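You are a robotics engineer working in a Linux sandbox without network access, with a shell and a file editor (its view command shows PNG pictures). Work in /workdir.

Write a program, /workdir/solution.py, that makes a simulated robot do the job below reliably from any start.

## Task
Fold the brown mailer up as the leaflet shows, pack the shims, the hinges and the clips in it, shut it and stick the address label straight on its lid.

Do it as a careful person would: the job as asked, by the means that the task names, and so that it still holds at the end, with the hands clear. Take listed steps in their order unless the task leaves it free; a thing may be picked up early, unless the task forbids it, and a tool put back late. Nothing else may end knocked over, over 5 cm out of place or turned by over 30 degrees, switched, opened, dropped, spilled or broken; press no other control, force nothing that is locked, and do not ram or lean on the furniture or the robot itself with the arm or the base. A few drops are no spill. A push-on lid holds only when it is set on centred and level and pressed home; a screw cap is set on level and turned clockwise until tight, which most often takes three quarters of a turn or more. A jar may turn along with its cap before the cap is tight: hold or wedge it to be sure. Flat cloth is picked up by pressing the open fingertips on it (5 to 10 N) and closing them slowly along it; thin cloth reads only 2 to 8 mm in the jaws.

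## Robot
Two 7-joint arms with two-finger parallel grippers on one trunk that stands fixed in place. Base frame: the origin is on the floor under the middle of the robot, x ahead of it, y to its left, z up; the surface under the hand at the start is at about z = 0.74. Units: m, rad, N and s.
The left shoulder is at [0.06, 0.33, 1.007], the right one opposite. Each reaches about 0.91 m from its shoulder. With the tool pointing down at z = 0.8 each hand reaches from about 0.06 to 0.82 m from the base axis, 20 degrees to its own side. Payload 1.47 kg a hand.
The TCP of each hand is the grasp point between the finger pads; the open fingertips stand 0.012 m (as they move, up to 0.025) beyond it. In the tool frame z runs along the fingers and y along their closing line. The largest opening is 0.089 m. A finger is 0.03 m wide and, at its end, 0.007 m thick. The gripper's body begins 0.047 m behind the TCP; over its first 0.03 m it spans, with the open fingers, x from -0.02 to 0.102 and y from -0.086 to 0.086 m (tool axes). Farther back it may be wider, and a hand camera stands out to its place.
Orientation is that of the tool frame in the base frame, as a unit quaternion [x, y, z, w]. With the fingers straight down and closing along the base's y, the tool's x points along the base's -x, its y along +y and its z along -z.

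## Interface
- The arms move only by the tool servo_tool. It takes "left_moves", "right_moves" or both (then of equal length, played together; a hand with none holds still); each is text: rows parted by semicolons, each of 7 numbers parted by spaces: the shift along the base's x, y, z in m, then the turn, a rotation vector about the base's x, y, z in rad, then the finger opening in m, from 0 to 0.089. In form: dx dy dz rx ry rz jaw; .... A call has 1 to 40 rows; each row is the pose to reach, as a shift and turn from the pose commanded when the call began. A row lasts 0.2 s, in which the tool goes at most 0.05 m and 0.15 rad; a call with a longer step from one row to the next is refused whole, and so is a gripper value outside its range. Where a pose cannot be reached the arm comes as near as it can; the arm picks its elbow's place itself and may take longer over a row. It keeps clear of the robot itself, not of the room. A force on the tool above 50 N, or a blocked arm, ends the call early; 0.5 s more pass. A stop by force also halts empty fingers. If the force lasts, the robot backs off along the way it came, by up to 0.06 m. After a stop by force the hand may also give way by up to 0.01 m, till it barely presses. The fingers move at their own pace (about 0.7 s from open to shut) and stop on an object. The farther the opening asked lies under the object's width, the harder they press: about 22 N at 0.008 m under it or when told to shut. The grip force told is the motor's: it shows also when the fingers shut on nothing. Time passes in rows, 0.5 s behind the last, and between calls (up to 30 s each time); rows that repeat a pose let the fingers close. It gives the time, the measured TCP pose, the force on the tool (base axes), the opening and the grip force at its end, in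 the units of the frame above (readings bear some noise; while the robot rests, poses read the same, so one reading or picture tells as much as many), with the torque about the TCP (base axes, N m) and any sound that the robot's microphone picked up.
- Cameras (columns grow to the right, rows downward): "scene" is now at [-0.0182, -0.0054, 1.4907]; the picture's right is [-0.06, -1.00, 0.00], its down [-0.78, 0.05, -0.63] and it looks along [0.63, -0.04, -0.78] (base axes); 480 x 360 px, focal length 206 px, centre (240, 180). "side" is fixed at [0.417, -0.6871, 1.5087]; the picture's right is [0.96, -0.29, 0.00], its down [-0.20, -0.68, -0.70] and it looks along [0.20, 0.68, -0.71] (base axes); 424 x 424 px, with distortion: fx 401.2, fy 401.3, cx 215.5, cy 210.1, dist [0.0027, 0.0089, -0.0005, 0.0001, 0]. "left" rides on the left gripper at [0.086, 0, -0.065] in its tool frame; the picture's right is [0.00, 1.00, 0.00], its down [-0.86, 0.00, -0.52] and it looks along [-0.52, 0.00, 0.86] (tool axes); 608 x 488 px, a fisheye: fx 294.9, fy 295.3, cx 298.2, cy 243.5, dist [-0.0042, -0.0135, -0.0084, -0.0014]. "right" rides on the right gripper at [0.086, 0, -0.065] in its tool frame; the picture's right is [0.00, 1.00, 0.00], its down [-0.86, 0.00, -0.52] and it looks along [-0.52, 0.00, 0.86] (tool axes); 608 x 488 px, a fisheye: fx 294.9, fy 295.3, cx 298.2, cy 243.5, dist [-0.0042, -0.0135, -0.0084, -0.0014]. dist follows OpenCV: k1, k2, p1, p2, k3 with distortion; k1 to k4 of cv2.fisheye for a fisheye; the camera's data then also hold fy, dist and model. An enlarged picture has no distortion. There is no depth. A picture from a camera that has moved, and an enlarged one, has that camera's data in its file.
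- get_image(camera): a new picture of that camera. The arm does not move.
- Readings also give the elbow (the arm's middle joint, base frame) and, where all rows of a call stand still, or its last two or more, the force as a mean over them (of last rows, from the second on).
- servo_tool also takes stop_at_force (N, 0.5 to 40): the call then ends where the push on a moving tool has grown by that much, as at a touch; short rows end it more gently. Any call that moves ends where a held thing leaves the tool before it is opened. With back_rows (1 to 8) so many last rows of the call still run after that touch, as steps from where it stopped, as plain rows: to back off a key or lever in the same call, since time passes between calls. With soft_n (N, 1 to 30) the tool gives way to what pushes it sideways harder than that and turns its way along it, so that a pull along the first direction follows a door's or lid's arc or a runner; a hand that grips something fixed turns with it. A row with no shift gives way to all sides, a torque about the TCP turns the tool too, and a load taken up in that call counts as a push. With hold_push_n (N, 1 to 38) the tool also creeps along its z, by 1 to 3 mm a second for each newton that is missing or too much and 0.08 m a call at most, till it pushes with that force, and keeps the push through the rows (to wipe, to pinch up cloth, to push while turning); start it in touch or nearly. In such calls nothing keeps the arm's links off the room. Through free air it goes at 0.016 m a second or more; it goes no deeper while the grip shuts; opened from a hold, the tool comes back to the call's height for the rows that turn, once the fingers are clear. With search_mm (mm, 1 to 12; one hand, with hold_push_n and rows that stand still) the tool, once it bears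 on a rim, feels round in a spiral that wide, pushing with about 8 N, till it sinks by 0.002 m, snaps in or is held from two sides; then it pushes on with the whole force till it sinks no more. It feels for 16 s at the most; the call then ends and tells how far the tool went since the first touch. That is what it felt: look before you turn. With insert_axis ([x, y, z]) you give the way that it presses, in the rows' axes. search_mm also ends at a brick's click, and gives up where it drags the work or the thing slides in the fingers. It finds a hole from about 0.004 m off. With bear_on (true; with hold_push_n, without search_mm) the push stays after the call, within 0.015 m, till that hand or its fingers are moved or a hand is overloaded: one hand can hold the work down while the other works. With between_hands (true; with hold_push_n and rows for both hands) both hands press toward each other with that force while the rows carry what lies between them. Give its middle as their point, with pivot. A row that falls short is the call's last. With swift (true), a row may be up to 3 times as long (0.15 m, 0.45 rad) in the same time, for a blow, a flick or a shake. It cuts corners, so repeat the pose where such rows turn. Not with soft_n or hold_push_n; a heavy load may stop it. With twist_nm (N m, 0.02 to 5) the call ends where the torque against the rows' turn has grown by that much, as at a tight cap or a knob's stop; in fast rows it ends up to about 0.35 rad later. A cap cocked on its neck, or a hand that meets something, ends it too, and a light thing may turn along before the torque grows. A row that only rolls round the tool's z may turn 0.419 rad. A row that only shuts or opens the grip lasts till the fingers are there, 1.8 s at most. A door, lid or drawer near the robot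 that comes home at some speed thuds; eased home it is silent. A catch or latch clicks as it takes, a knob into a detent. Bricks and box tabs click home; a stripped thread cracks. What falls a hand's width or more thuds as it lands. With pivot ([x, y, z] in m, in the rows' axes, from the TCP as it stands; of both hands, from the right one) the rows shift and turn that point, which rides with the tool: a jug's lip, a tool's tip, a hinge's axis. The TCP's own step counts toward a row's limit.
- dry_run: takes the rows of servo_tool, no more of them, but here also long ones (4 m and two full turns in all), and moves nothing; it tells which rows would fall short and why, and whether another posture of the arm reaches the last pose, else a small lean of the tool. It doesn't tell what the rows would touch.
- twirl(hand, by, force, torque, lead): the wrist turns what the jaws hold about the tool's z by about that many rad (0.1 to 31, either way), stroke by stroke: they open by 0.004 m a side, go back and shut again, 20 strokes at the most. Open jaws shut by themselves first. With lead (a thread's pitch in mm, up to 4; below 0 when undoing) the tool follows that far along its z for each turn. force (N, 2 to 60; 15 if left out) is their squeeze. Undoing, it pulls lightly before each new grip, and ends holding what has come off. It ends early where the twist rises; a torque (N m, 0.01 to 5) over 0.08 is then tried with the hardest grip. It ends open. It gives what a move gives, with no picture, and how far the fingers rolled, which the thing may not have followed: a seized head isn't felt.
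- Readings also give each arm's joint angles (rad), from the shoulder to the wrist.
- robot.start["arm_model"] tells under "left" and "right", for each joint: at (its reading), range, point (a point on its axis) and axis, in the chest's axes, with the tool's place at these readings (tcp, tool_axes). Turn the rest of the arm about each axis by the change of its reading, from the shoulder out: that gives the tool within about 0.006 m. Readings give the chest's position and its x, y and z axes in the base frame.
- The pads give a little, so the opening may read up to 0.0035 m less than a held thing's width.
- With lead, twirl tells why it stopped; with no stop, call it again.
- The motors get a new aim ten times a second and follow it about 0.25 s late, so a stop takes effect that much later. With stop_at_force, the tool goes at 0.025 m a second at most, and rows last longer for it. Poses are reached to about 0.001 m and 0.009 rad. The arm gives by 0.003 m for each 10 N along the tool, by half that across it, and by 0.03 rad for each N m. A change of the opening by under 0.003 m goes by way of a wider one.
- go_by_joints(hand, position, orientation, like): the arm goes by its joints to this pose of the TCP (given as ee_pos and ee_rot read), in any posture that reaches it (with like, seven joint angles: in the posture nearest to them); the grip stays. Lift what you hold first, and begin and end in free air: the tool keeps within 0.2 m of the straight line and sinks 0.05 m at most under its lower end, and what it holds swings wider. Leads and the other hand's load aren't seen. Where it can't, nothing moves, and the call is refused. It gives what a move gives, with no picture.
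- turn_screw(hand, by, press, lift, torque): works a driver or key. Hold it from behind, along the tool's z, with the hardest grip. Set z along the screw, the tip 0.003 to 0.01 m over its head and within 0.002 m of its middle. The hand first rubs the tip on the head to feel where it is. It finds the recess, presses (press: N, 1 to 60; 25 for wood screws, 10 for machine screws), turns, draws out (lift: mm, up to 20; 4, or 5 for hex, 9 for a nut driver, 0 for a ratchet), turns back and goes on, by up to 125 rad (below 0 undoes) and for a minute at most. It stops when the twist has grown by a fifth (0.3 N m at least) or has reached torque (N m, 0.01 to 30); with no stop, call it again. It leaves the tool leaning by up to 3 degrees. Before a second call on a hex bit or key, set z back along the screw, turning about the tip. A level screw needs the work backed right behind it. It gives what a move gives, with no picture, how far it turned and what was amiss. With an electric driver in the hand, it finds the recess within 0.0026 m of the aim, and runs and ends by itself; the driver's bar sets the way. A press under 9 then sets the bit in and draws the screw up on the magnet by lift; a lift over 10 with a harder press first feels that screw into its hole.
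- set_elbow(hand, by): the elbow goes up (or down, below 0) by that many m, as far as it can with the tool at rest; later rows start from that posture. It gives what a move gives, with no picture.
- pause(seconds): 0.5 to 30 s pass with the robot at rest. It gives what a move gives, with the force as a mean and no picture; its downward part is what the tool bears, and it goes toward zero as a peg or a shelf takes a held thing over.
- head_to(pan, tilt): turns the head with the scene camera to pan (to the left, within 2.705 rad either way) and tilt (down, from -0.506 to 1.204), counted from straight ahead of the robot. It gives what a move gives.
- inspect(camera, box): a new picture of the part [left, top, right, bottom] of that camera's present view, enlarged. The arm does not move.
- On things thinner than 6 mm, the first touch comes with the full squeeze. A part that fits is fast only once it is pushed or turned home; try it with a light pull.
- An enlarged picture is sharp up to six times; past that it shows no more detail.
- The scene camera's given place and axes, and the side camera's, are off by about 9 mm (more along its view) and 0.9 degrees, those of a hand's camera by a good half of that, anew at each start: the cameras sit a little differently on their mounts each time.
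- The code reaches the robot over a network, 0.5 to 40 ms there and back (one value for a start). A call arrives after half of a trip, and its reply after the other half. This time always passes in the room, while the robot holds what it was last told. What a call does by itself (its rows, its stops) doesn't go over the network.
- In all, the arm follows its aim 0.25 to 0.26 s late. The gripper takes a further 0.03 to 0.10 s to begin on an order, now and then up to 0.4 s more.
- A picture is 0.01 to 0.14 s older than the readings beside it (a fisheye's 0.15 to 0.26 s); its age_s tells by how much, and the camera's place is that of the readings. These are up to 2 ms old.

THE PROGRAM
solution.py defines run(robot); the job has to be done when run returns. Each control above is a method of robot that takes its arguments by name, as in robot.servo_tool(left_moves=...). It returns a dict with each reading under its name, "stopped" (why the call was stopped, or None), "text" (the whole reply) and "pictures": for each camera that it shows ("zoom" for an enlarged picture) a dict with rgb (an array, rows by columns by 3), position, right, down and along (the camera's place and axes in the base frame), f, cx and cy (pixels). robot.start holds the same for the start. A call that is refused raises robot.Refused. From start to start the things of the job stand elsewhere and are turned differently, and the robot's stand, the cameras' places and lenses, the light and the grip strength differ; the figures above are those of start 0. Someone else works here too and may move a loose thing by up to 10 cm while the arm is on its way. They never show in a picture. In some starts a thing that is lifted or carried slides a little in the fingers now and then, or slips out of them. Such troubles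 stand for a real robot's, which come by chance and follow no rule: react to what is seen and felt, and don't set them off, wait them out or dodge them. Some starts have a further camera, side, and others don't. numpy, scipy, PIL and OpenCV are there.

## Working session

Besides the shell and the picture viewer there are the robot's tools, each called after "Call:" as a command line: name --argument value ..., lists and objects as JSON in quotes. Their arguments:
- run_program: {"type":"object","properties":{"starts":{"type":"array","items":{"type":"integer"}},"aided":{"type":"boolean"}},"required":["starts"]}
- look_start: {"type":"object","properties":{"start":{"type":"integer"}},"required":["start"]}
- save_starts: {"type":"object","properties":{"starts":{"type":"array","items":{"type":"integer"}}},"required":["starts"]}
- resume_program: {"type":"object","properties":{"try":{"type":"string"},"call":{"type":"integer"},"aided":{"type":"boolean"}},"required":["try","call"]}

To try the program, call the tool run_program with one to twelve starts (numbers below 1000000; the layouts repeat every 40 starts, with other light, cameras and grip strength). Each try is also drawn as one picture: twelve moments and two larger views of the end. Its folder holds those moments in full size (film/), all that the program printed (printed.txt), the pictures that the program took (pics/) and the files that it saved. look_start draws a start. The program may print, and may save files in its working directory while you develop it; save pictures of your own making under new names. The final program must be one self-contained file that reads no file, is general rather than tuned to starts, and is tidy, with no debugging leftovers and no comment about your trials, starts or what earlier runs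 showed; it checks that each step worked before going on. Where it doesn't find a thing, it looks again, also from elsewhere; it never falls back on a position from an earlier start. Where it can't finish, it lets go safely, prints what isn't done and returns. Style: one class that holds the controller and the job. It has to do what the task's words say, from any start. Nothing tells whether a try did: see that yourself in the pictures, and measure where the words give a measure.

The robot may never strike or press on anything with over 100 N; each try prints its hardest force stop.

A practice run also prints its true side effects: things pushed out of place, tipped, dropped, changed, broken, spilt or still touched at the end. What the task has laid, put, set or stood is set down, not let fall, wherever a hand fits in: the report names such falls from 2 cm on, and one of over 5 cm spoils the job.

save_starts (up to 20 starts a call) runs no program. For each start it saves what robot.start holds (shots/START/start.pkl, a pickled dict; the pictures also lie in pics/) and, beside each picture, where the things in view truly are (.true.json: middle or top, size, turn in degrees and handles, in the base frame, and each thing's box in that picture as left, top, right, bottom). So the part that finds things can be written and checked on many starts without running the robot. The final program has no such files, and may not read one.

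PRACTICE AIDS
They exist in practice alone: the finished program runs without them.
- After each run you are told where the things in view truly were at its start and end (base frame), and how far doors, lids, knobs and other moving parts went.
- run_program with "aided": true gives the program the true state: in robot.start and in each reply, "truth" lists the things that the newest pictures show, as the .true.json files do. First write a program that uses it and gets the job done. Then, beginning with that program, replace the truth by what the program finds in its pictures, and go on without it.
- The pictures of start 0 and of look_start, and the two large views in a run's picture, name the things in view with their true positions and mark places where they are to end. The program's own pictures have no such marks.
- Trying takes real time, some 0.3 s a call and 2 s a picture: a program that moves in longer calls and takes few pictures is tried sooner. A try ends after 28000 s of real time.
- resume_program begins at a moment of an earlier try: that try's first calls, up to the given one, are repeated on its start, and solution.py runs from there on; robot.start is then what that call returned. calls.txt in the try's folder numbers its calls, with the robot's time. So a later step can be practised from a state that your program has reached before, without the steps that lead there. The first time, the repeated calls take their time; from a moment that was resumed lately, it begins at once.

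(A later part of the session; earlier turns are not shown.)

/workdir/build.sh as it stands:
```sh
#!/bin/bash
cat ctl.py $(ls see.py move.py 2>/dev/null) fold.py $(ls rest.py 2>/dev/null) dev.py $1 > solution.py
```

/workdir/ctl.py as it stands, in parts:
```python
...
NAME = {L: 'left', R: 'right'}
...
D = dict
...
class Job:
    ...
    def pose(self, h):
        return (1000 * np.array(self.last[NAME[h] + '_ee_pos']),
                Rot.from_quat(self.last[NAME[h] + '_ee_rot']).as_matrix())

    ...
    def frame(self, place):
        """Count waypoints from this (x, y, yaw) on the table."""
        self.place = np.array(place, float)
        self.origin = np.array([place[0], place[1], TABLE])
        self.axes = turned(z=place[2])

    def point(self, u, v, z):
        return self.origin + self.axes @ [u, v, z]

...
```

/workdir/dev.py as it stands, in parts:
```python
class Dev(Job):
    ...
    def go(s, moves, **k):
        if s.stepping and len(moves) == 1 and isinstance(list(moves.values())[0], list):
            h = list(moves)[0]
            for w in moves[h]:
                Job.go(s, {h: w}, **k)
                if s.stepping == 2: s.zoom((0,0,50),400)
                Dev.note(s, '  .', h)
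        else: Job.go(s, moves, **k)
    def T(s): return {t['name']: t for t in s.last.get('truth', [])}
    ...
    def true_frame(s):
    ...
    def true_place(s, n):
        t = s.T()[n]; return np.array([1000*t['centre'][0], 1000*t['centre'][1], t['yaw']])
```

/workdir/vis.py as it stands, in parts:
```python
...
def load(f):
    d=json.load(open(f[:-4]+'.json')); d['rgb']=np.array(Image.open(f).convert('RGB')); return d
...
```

```bash
cd /workdir && cat e1.py; echo ------; cat e2.py; echo ------; cat last.sh; cat mont.py; ls shots/0 shots/0/pics; python3 -c "
import json
d=json.load(open('shots/0/pics/000_scene.true.json'))
print(d.keys())
for t in d['things']: print(t)
"; nproc; free -g
```

```text
def run(robot):
    s=Dev(robot); s.true_frame(); start=s.place.copy()
    P={L:np.array([145+8,56.6+15.5,-1.8,0,0,0,0,0,0]),R:np.array([145+8,-56.6-15.5,-1.8,0,0,0,0,0,0])}
    way=lambda h,g,z: D(u=P[h][0]+g,v=P[h][1]+np.sign(P[h][1])*g,z=z,a=0,w=0)
    s.go({h:[way(h,6,50),way(h,6,4)] for h in NAME}); s.go({h:[way(h,6,-1.8),way(h,0,-1.8)] for h in NAME},speed=2.5); s.note('in',L); s.note('in',R)
    goal=np.array([495,30,-90]); rows={L:[],R:[]}
    for t in np.linspace(0,1,9)[1:]:
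        s.frame(start+(goal-start)*t)
        for h in NAME: rows[h].append((*s.tool(h,P[h]),0))
    s.play(rows); s.note('moved',L); s.note('moved',R)
    s.go({h:[way(h,3,1),way(h,3,70)] for h in NAME}); s.zoom((0,0,0),600); s.note('free'); s.true_frame()
    s.crease_first(L)
    s.press(R,u=203,v=0,a=90,w=76,lu=-10,depth=15)
    s.go({L:D(u=150,v=60,z=140,a=-120,lu=-30,lv=0,ox=0,oy=0)})
    s.raise_back(L); s.zoom((0,0,50),500); s.note('back')
    s.fold_ear(L,1); s.raise_front(L); s.zoom((0,0,50),500); s.note('front'); s.fold_ear(L,-1); s.zoom((0,0,50),500); s.note('ears')
    s.let_go(R,100); s.zoom((0,0,50),500); s.true_frame()
    s.press(L,u=203,v=0,a=90,w=76,lu=-10,depth=15)
    s.go({R:D(u=200,v=-40,z=110,a=-90,lu=-20)})
    s.fold_ear(R,-1); s.fold_ear(R,1); s.zoom((0,0,50),500); s.note('ears')
------
def run(robot):
    s=Dev(robot); lab=s.true_place('address label'); box=s.true_place('brown mailer')
    s.frame(lab)
    def ang():
        t=s.T().get('address label')
        return '' if not t else str(np.round(s.axes.T@(1000*np.array(t['centre'])-s.origin)).tolist())+' y%.0f t%s %s'%(wrap(t['yaw']-s.place[2]),t['tilt'],np.round(1000*np.array(t['foot_top_z'])-740).tolist())
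    s.ang=ang
    def shot(t,z=90,size=200,h=R):
        s.zoom((10,0,z),size,'side'); s.note(t+' w%.1f'%(s.width(R)),h)
    s.go({R:[D(z=220),D(u=0,v=-60,z=220,a=-90,lu=0,lv=0,w=30,ox=0,oy=0)]})
    p,r=s.tool(R,[32,-70,220,-90,0,75,30,0,0]); j=list(s.last['right_joint angles']); j[5]=-0.7; j[4]=0
    s.last=robot.go_by_joints(hand='right',position=(p/1000).tolist(),orientation=Rot.from_matrix(r).as_quat().tolist(),like=j); s.cmd[R]=s.pose(R)
    s.go({R:[D(v=-60,z=88),D(v=-20,z=77.7)]},speed=15)
    s.go({R:D(w=0)},rest=2); shot('pinch')
    s.go({R:D(dz=5)},speed=2); s.note('5',R)
    s.go({R:D(dz=10)},speed=2); s.note('15',R)
    s.go({R:D(dz=40)},speed=10); shot('55',120)
    s.frame(box)
    s.go({R:[D(z=140),D(u=52,v=-20,z=140,a=-90,lu=0,lv=75)]}); shot('over',120,260)
    s.go({R:D(z=100)},speed=10); shot('100',90,260)
    s.go({R:D(z=86)},speed=5); shot('86',90,260)
    s.go({L:[D(u=100,v=10,z=170,a=0,lu=-25,lv=0,w=0,ox=0,oy=0),D(u=12,v=3,z=100)]})
    s.go({L:D(z=69)},speed=4); shot('tack',90,260,L)
    s.go({R:D(w=10)},rest=2); shot('open',90,260)
    s.go({R:D(dv=-30,dz=6)},speed=4); shot('out',90,260)
    s.go({L:[D(z=100),D(u=120,z=150)],R:D(v=-90,z=130)}); shot('off',90,260)
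------
#!/bin/bash
# last.sh [cols] [width] [glob]: print + montage of the newest run
d=$(ls -d runs/* | sort | tail -1); echo $d
cat $d/printed.txt | cut -c1-400
rm -f tmp/m.png
ls $d/pics/${3:-*zoom.png} >/dev/null 2>&1 && python3 mont.py tmp/m.png ${1:-4} ${2:-400} $d/pics/${3:-*zoom.png}
import sys
from PIL import Image, ImageDraw
def mont(files,out,cols=3,w=None):
    ims=[Image.open(f).convert('RGB') for f in files]
    if w: ims=[i.resize((w,int(i.height*w/i.width)),Image.LANCZOS) for i in ims]
    W=max(i.width for i in ims);H=max(i.height for i in ims)
    cols=min(cols,len(ims))
    M=Image.new('RGB',(W*cols,H*((len(ims)+cols-1)//cols)))
    for k,i in enumerate(ims):
        M.paste(i,((k%cols)*W,(k//cols)*H))
        ImageDraw.Draw(M).text(((k%cols)*W+3,(k//cols)*H+3),files[k].split('/')[-1],fill=(255,255,0))
    M.save(out)
if __name__=='__main__':
    mont(sys.argv[4:],sys.argv[1],int(sys.argv[2]),int(sys.argv[3]) or None)
shots/0:
pics
start.pkl

shots/0/pics:
000_left.json
000_left.png
000_left.true.json
000_right.json
000_right.png
000_right.true.json
000_scene.json
000_scene.png
000_scene.true.json
000_side.json
000_side.png
000_side.true.json
dict_keys(['time_s', 'things'])
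{'name': 'brown mailer', 'centre': [0.518, -0.03, 0.741], 'size': [0.196, 0.111, 0.003], 'yaw': -86.0, 'tilt': 0, 'foot_top_z': [0.74, 0.743], 'box': [214, 177, 262, 203]}
{'name': 'shims', 'centre': [0.638, 0.327, 0.748], 'size': [0.11, 0.054, 0.016], 'yaw': 102.0, 'tilt': 0, 'foot_top_z': [0.74, 0.756], 'box': [146, 164, 172, 179]}
{'name': 'brown mailer inside', 'top': [0.522, -0.029, 0.743], 'size': [0.152, 0.084], 'yaw': -86.0}
{'name': 'hinges', 'centre': [0.754, 0.154, 0.748], 'size': [0.1, 0.05, 0.016], 'yaw': -61.0, 'tilt': 0, 'foot_top_z': [0.74, 0.756], 'box': [190, 145, 209, 160]}
{'name': 'clips', 'centre': [0.505, 0.257, 0.748], 'size': [0.095, 0.052, 0.016], 'yaw': -161.0, 'tilt': 0, 'foot_top_z': [0.74, 0.756], 'box': [162, 184, 179, 206]}
{'name': 'address label', 'centre': [0.646, -0.402, 0.815], 'size': [0.09, 0.07, 0.0], 'yaw': -117.0, 'tilt': 0, 'foot_top_z': [0.815, 0.816], 'box': [305, 146, 328, 161]}
{'name': 'brown mailer left inner wall', 'centre': [0.501, 0.182, 0.741], 'handles': [[0.499, 0.21, 0.741]], 'moves': 'turns', 'axis': [1.0, 0.08, 0.0], 'pivot': [0.504, 0.147, 0.741], 'now': 0.0, 'shut_open': [90.0, 0.0], 'box': [179, 184, 197, 206]}
{'name': 'brown mailer left wall top', 'centre': [0.504, 0.144, 0.741], 'moves': 'turns', 'axis': [1.0, 0.08, 0.0], 'pivot': [0.505, 0.14, 0.741], 'now': 0.0, 'shut_open': [90.0, 0.0]}
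{'name': 'brown mailer left outer wall', 'centre': [0.507, 0.104, 0.741], 'moves': 'turns', 'axis': [1.0, 0.08, 0.0], 'pivot': [0.51, 0.068, 0.741], 'now': -0.0, 'shut_open': [90.0, 0.0], 'box': [198, 182, 216, 205]}
{'name': 'brown mailer left front ear', 'centre': [0.419, 0.083, 0.741], 'handles': [[0.421, 0.102, 0.741]], 'moves': 'turns', 'axis': [1.0, 0.08, 0.0], 'pivot': [0.419, 0.058, 0.741], 'now': -0.0, 'shut_open': [90.0, 0.0], 'box': [204, 203, 218, 218]}
{'name': 'brown mailer right front ear', 'centre': [0.437, -0.156, 0.741], 'handles': [[0.443, -0.174, 0.741]], 'moves': 'turns', 'axis': [-1.0, -0.08, 0.0], 'pivot': [0.433, -0.132, 0.741], 'now': -0.0, 'shut_open': [90.0, 0.0], 'box': [261, 197, 276, 212]}
{'name': 'brown mailer left back ear', 'centre': [0.598, 0.096, 0.741], 'handles': [[0.593, 0.115, 0.741]], 'moves': 'turns', 'axis': [1.0, 0.08, 0.0], 'pivot': [0.603, 0.072, 0.741], 'now': 0.0, 'shut_open': [90.0, 0.0], 'box': [203, 170, 215, 183]}
{'name': 'brown mailer right outer wall', 'centre': [0.528, -0.164, 0.741], 'moves': 'turns', 'axis': [-1.0, -0.08, 0.0], 'pivot': [0.525, -0.128, 0.741], 'now': -0.0, 'shut_open': [90.0, 0.0], 'box': [257, 175, 278, 198]}
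{'name': 'brown mailer right wall top', 'centre': [0.531, -0.203, 0.741], 'moves': 'turns', 'axis': [-1.0, -0.08, 0.0], 'pivot': [0.531, -0.2, 0.741], 'now': 0.0, 'shut_open': [90.0, 0.0], 'box': [272, 176, 280, 195]}
{'name': 'brown mailer front wall', 'centre': [0.427, -0.037, 0.741], 'moves': 'turns', 'axis': [-0.08, 1.0, 0.0], 'pivot': [0.463, -0.034, 0.741], 'now': 0.0, 'shut_open': [90.0, 0.0], 'box': [217, 198, 265, 218]}
{'name': 'brown mailer right inner wall', 'centre': [0.534, -0.242, 0.741], 'handles': [[0.536, -0.269, 0.741]], 'moves': 'turns', 'axis': [-1.0, -0.08, 0.0], 'pivot': [0.532, -0.206, 0.741], 'now': 0.0, 'shut_open': [90.0, 0.0], 'box': [274, 175, 295, 195]}
2
               total        used        free      shared  buff/cache   available
Mem:               3           0           3           0           0           3
Swap:              0           0           0
```

View /workdir/start0/pics/000_side.png

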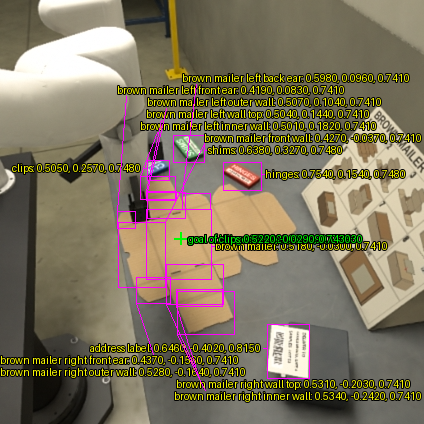

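```bash
cd /workdir && python3 mont.py tmp/m.png 5 380 $(for i in $(seq 0 19); do echo shots/$i/pics/000_scene.png; done) && python3 mont.py tmp/m2.png 5 380 $(for i in $(seq 20 39); do echo shots/$i/pics/000_scene.png; done); python3 -c "
import pickle
for i in (0,1,2,3,7):
    d=pickle.load(open(f'shots/{i}/start.pkl','rb'))
    print(i,{k:(v['rgb'].shape,round(v['f'],1),v.get('model'),np.round(v['position'],3).tolist() if 0 else v['position']) for k,v in d['pictures'].items()}, d['head pan, tilt'])
print(d.keys())
"
```

```text
0 {'scene': ((360, 480, 3), 206.5, None, array([-0.0182, -0.0054,  1.4907])), 'right': ((488, 608, 3), 294.9, 'fisheye', array([ 0.3522, -0.1471,  1.0855])), 'left': ((488, 608, 3), 294.9, 'fisheye', array([0.3671, 0.1936, 1.0418])), 'side': ((424, 424, 3), 401.2, 'radial', array([ 0.417 , -0.6871,  1.5087]))} [-0.065, 0.892]
1 {'scene': ((360, 480, 3), 179.5, None, array([-0.0225, -0.0131,  1.4865])), 'right': ((488, 608, 3), 294.9, 'fisheye', array([ 0.2976, -0.2583,  1.1496])), 'left': ((488, 608, 3), 294.9, 'fisheye', array([0.2952, 0.0887, 1.1506])), 'side': ((424, 424, 3), 572.2, 'radial', array([0.1847, 0.8336, 1.6755]))} [-0.162, 0.944]
2 {'scene': ((360, 480, 3), 232.2, None, array([-0.019 , -0.0097,  1.4901])), 'right': ((488, 608, 3), 294.9, 'fisheye', array([ 0.3526, -0.1473,  1.115 ])), 'left': ((488, 608, 3), 294.9, 'fisheye', array([0.2936, 0.2643, 1.1279])), 'side': ((424, 424, 3), 572.2, 'radial', array([-0.1248,  1.1225,  1.9194]))} [-0.115, 0.899]
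3 {'scene': ((360, 480, 3), 199.3, None, array([-0.0171, -0.0053,  1.4921])), 'right': ((488, 608, 3), 294.9, 'fisheye', array([ 0.2867, -0.1188,  1.1311])), 'left': ((488, 608, 3), 294.9, 'fisheye', array([0.298 , 0.2577, 1.1349])), 'side': ((424, 424, 3), 394.6, 'radial', array([0.3796, 0.6315, 1.6714]))} [-0.063, 0.876]
7 {'scene': ((360, 480, 3), 226.1, None, array([-2.2000e-02,  3.0000e-04,  1.4858e+00])), 'right': ((488, 608, 3), 294.9, 'fisheye', array([ 0.2991, -0.068 ,  1.1394])), 'left': ((488, 608, 3), 294.9, 'fisheye', array([0.4002, 0.3942, 1.0694])), 'side': ((424, 424, 3), 360.6, 'radial', array([ 0.6046, -0.5703,  1.6772]))} [0.003, 0.951]
dict_keys(['stopped', 'text', 'clock', 'left_ee_pos', 'left_ee_rot', 'left_ft_force', 'left_moment', 'left_gripper_width', 'left_gripper_force', 'left_joint angles', 'left_elbow', 'right_ee_pos', 'right_ee_rot', 'right_ft_force', 'right_moment', 'right_gripper_width', 'right_gripper_force', 'right_joint angles', 'right_elbow', 'chest position', 'chest axes', 'head pan, tilt', 'pictures', 'arm_model'])
```

View /workdir/tmp/m.png

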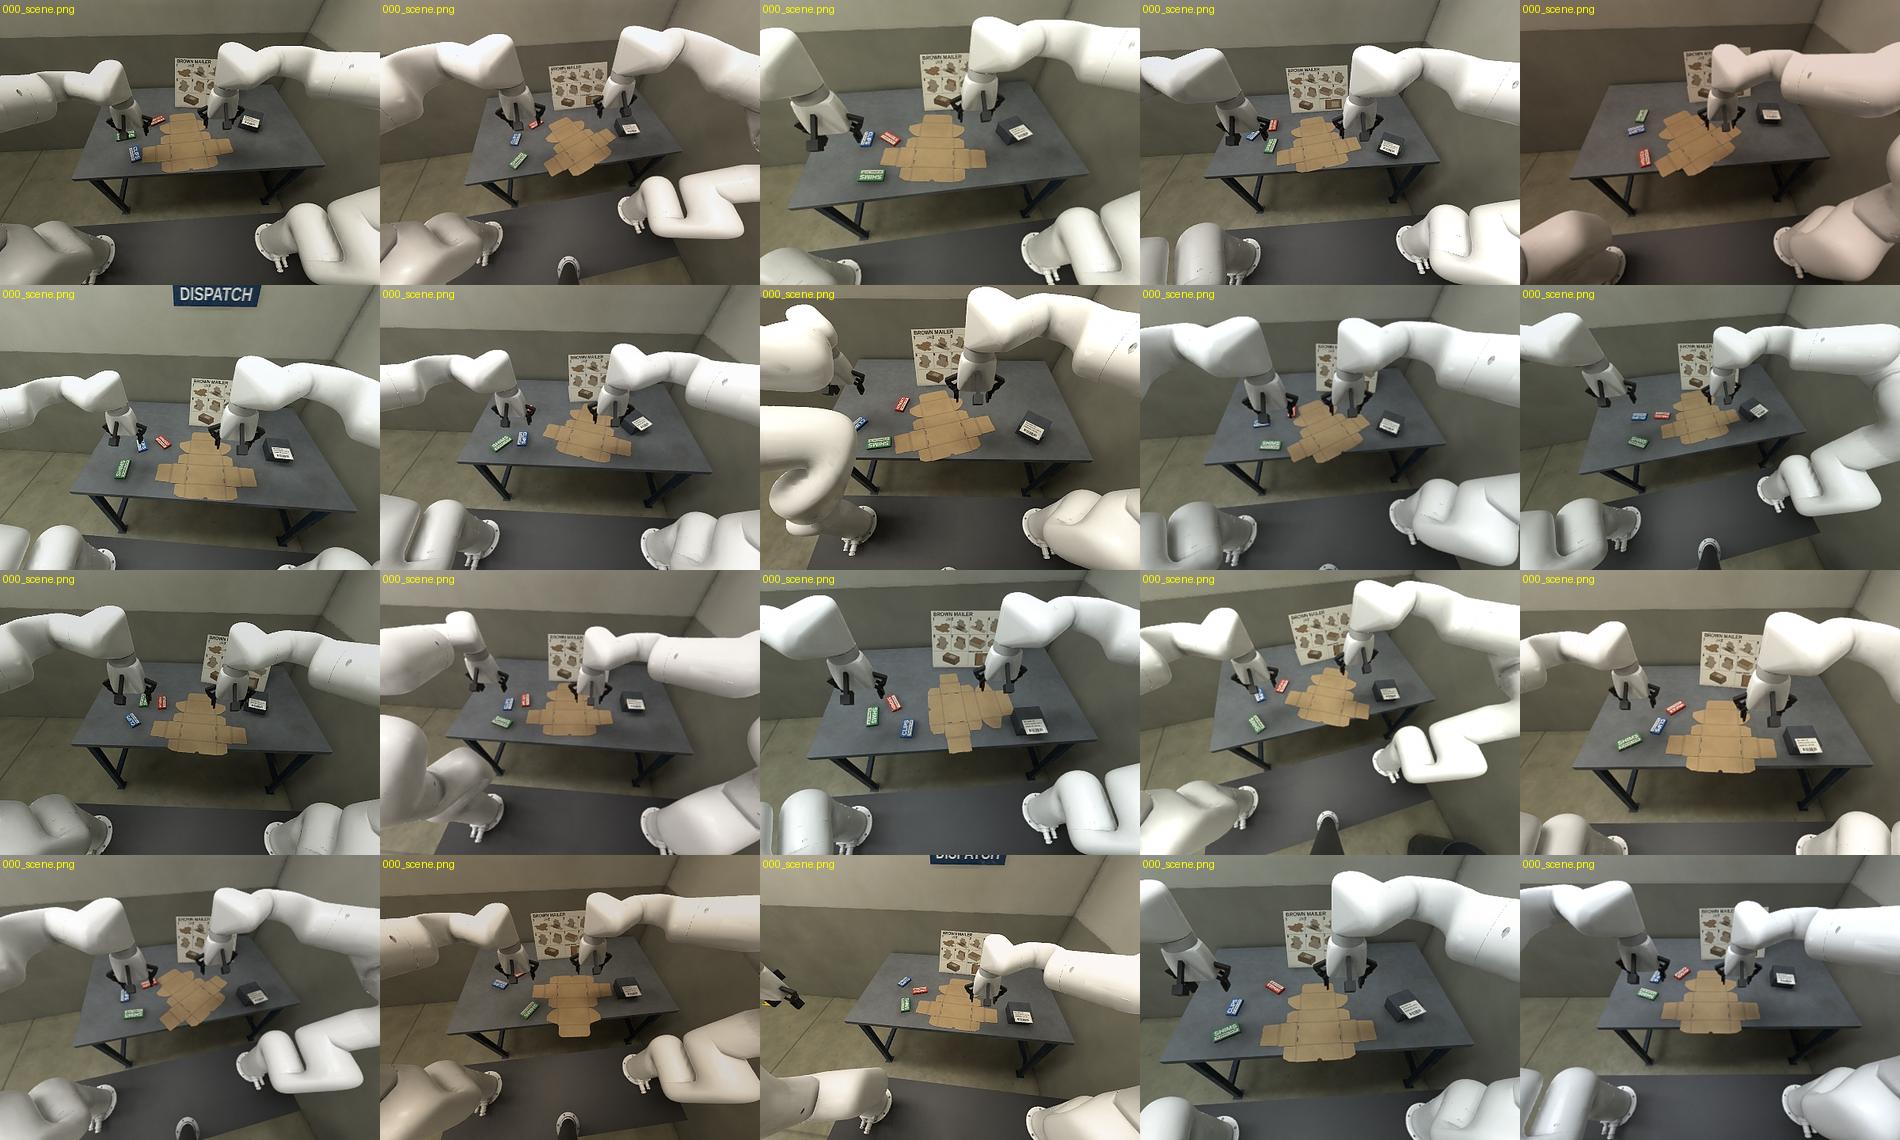

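View /workdir/tmp/m2.png

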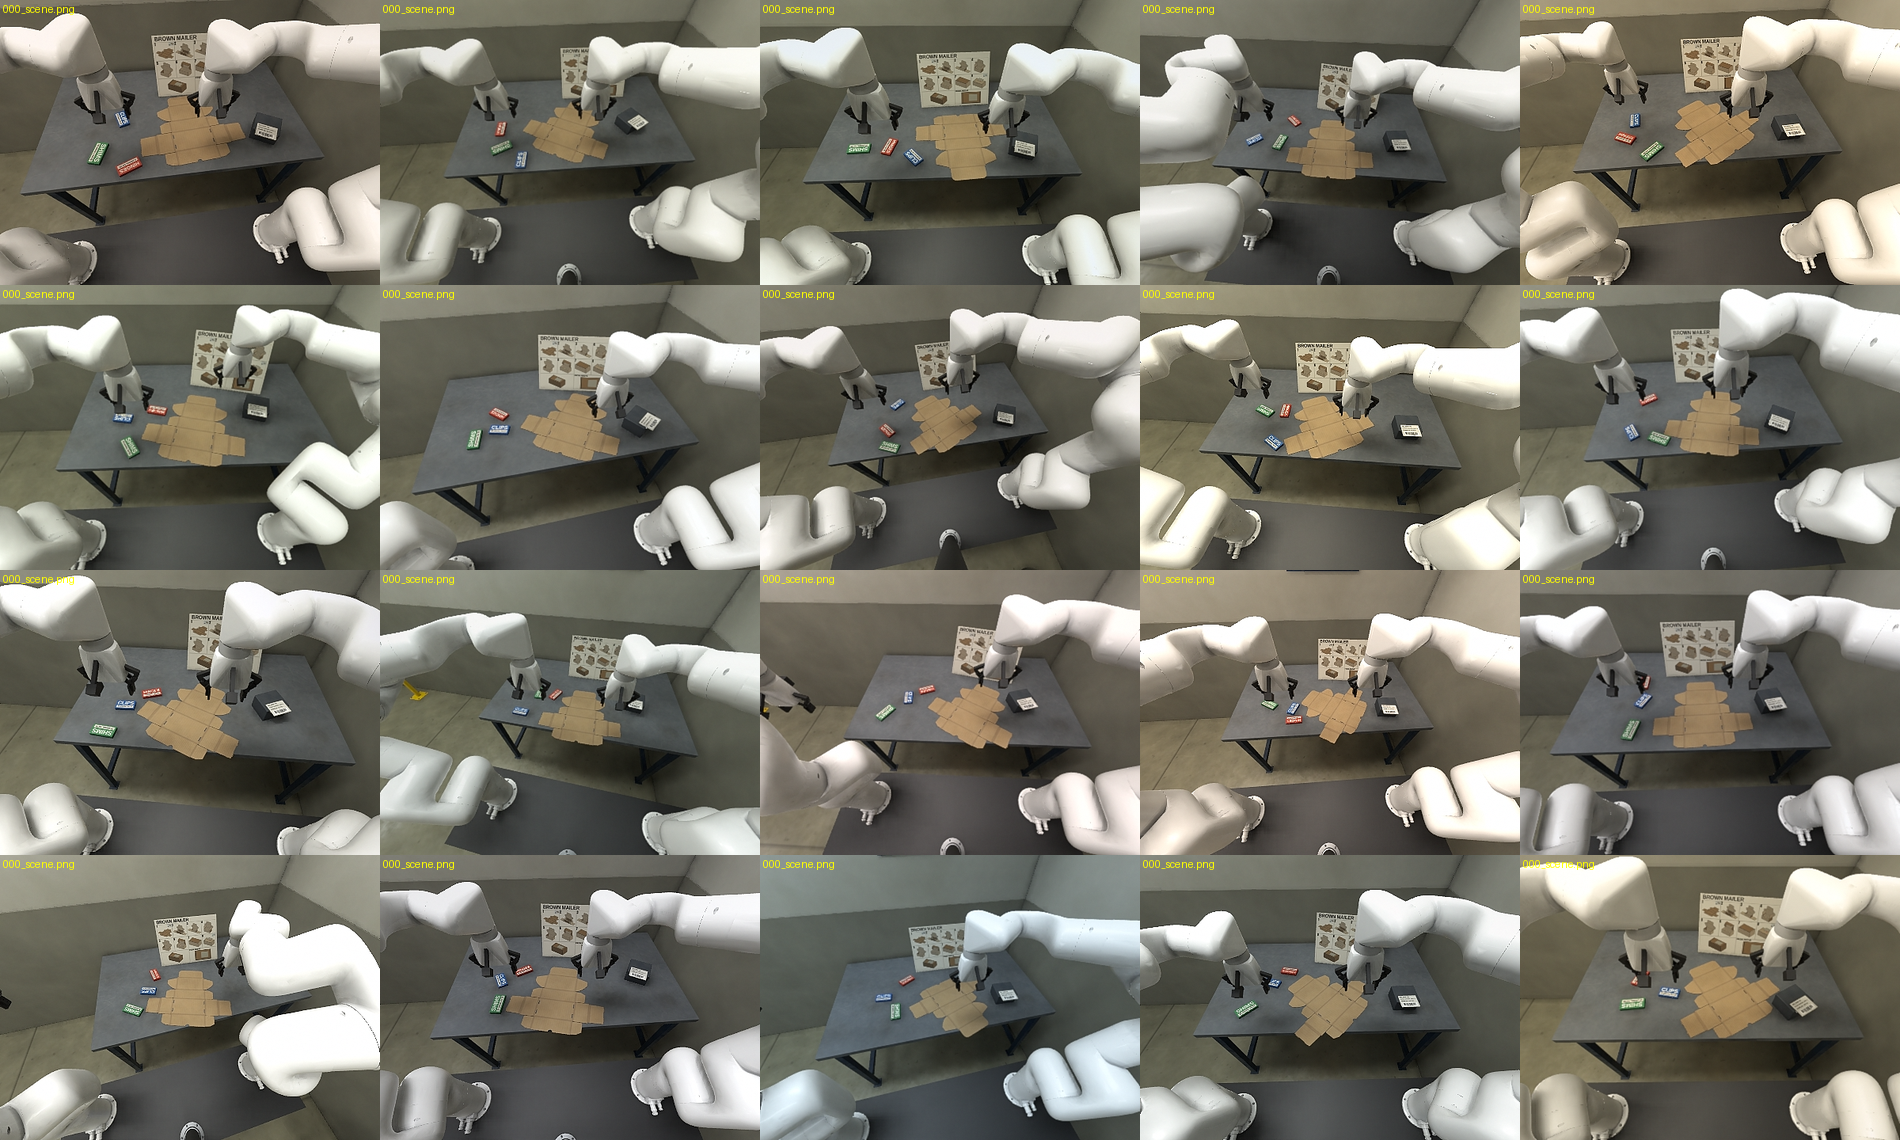

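```bash
cd /workdir && cat > e3.py <<'EOF'
import pickle
def run(robot):
    s=Dev(robot); data={}
    def keep(n,r,cam):
        s.last=r; data[n]=dict(r['pictures'][cam],truth=r.get('truth'))
    quat=Rot.from_matrix(np.diag([1.,-1,-1])).as_quat().tolist()
    robot.head_to(pan=0,tilt=0.9)
    for h in NAME:
        s.last=robot.go_by_joints(hand=NAME[h],position=[0.38,-h*0.48,1.05],orientation=quat,like=[0.6,0,-0.3,2.1,0,1.1,0.4]); s.cmd[h]=s.pose(h)
    keep('scene',robot.get_image(camera='scene'),'scene'); T=s.T()
    d=data['scene']
    def zoom(n,pt,size):
        q=np.array([d['right'],d['down'],d['along']])@(np.array(pt)/1000-np.array(d['position']))
        x,y=d['f']*q[0]/q[2]+d['cx'],d['f']*q[1]/q[2]+d['cy']; w=d['f']*size/2000/q[2]
        keep(n,robot.inspect(camera='scene',box=np.clip([x-w,y-.75*w,x+w,y+.75*w],0,[480,360]*2).astype(int).tolist()),'zoom')
    s.true_frame(); c=s.point(0,85,0); P={n:s.true_place(n) for n in ('shims','hinges','clips','address label')}
    zoom('zblank',c,660); zoom('zleft',(600,350,740),800); zoom('zright',(600,-350,740),800)
    s.frame((min(c[0],620),c[1],-90))
    for k,(a,u,v) in enumerate(((45,130,0),(-60,170,0),(-160,130,0))):
        s.go({h:D(u=u,v=v,z=240,a=a,lu=0,lv=0,w=89) for h in NAME}); robot.pause(seconds=0.5)
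        for h in NAME: keep('%s%d'%(NAME[h],k),robot.get_image(camera=NAME[h]),NAME[h])
    s.frame((0,0,-90))
    lab=P['address label']; p=P['shims']
    s.go({L:D(u=p[1],v=p[0],z=120,a=-90),R:D(u=-lab[1],v=lab[0],z=190,a=-90)}); robot.pause(seconds=0.5)
    for h in NAME: keep('%snear'%NAME[h],robot.get_image(camera=NAME[h]),NAME[h])
    p=P['clips']; s.go({L:D(u=p[1],v=p[0],z=50,a=-90)}); robot.pause(seconds=0.5); keep('leftlow',robot.get_image(camera='left'),'left')
    data['T']=T
    pickle.dump(data,open('data.pkl','wb')); print(s.last['clock'])
EOF
./build.sh e3.py
```

```text
(no output)
```

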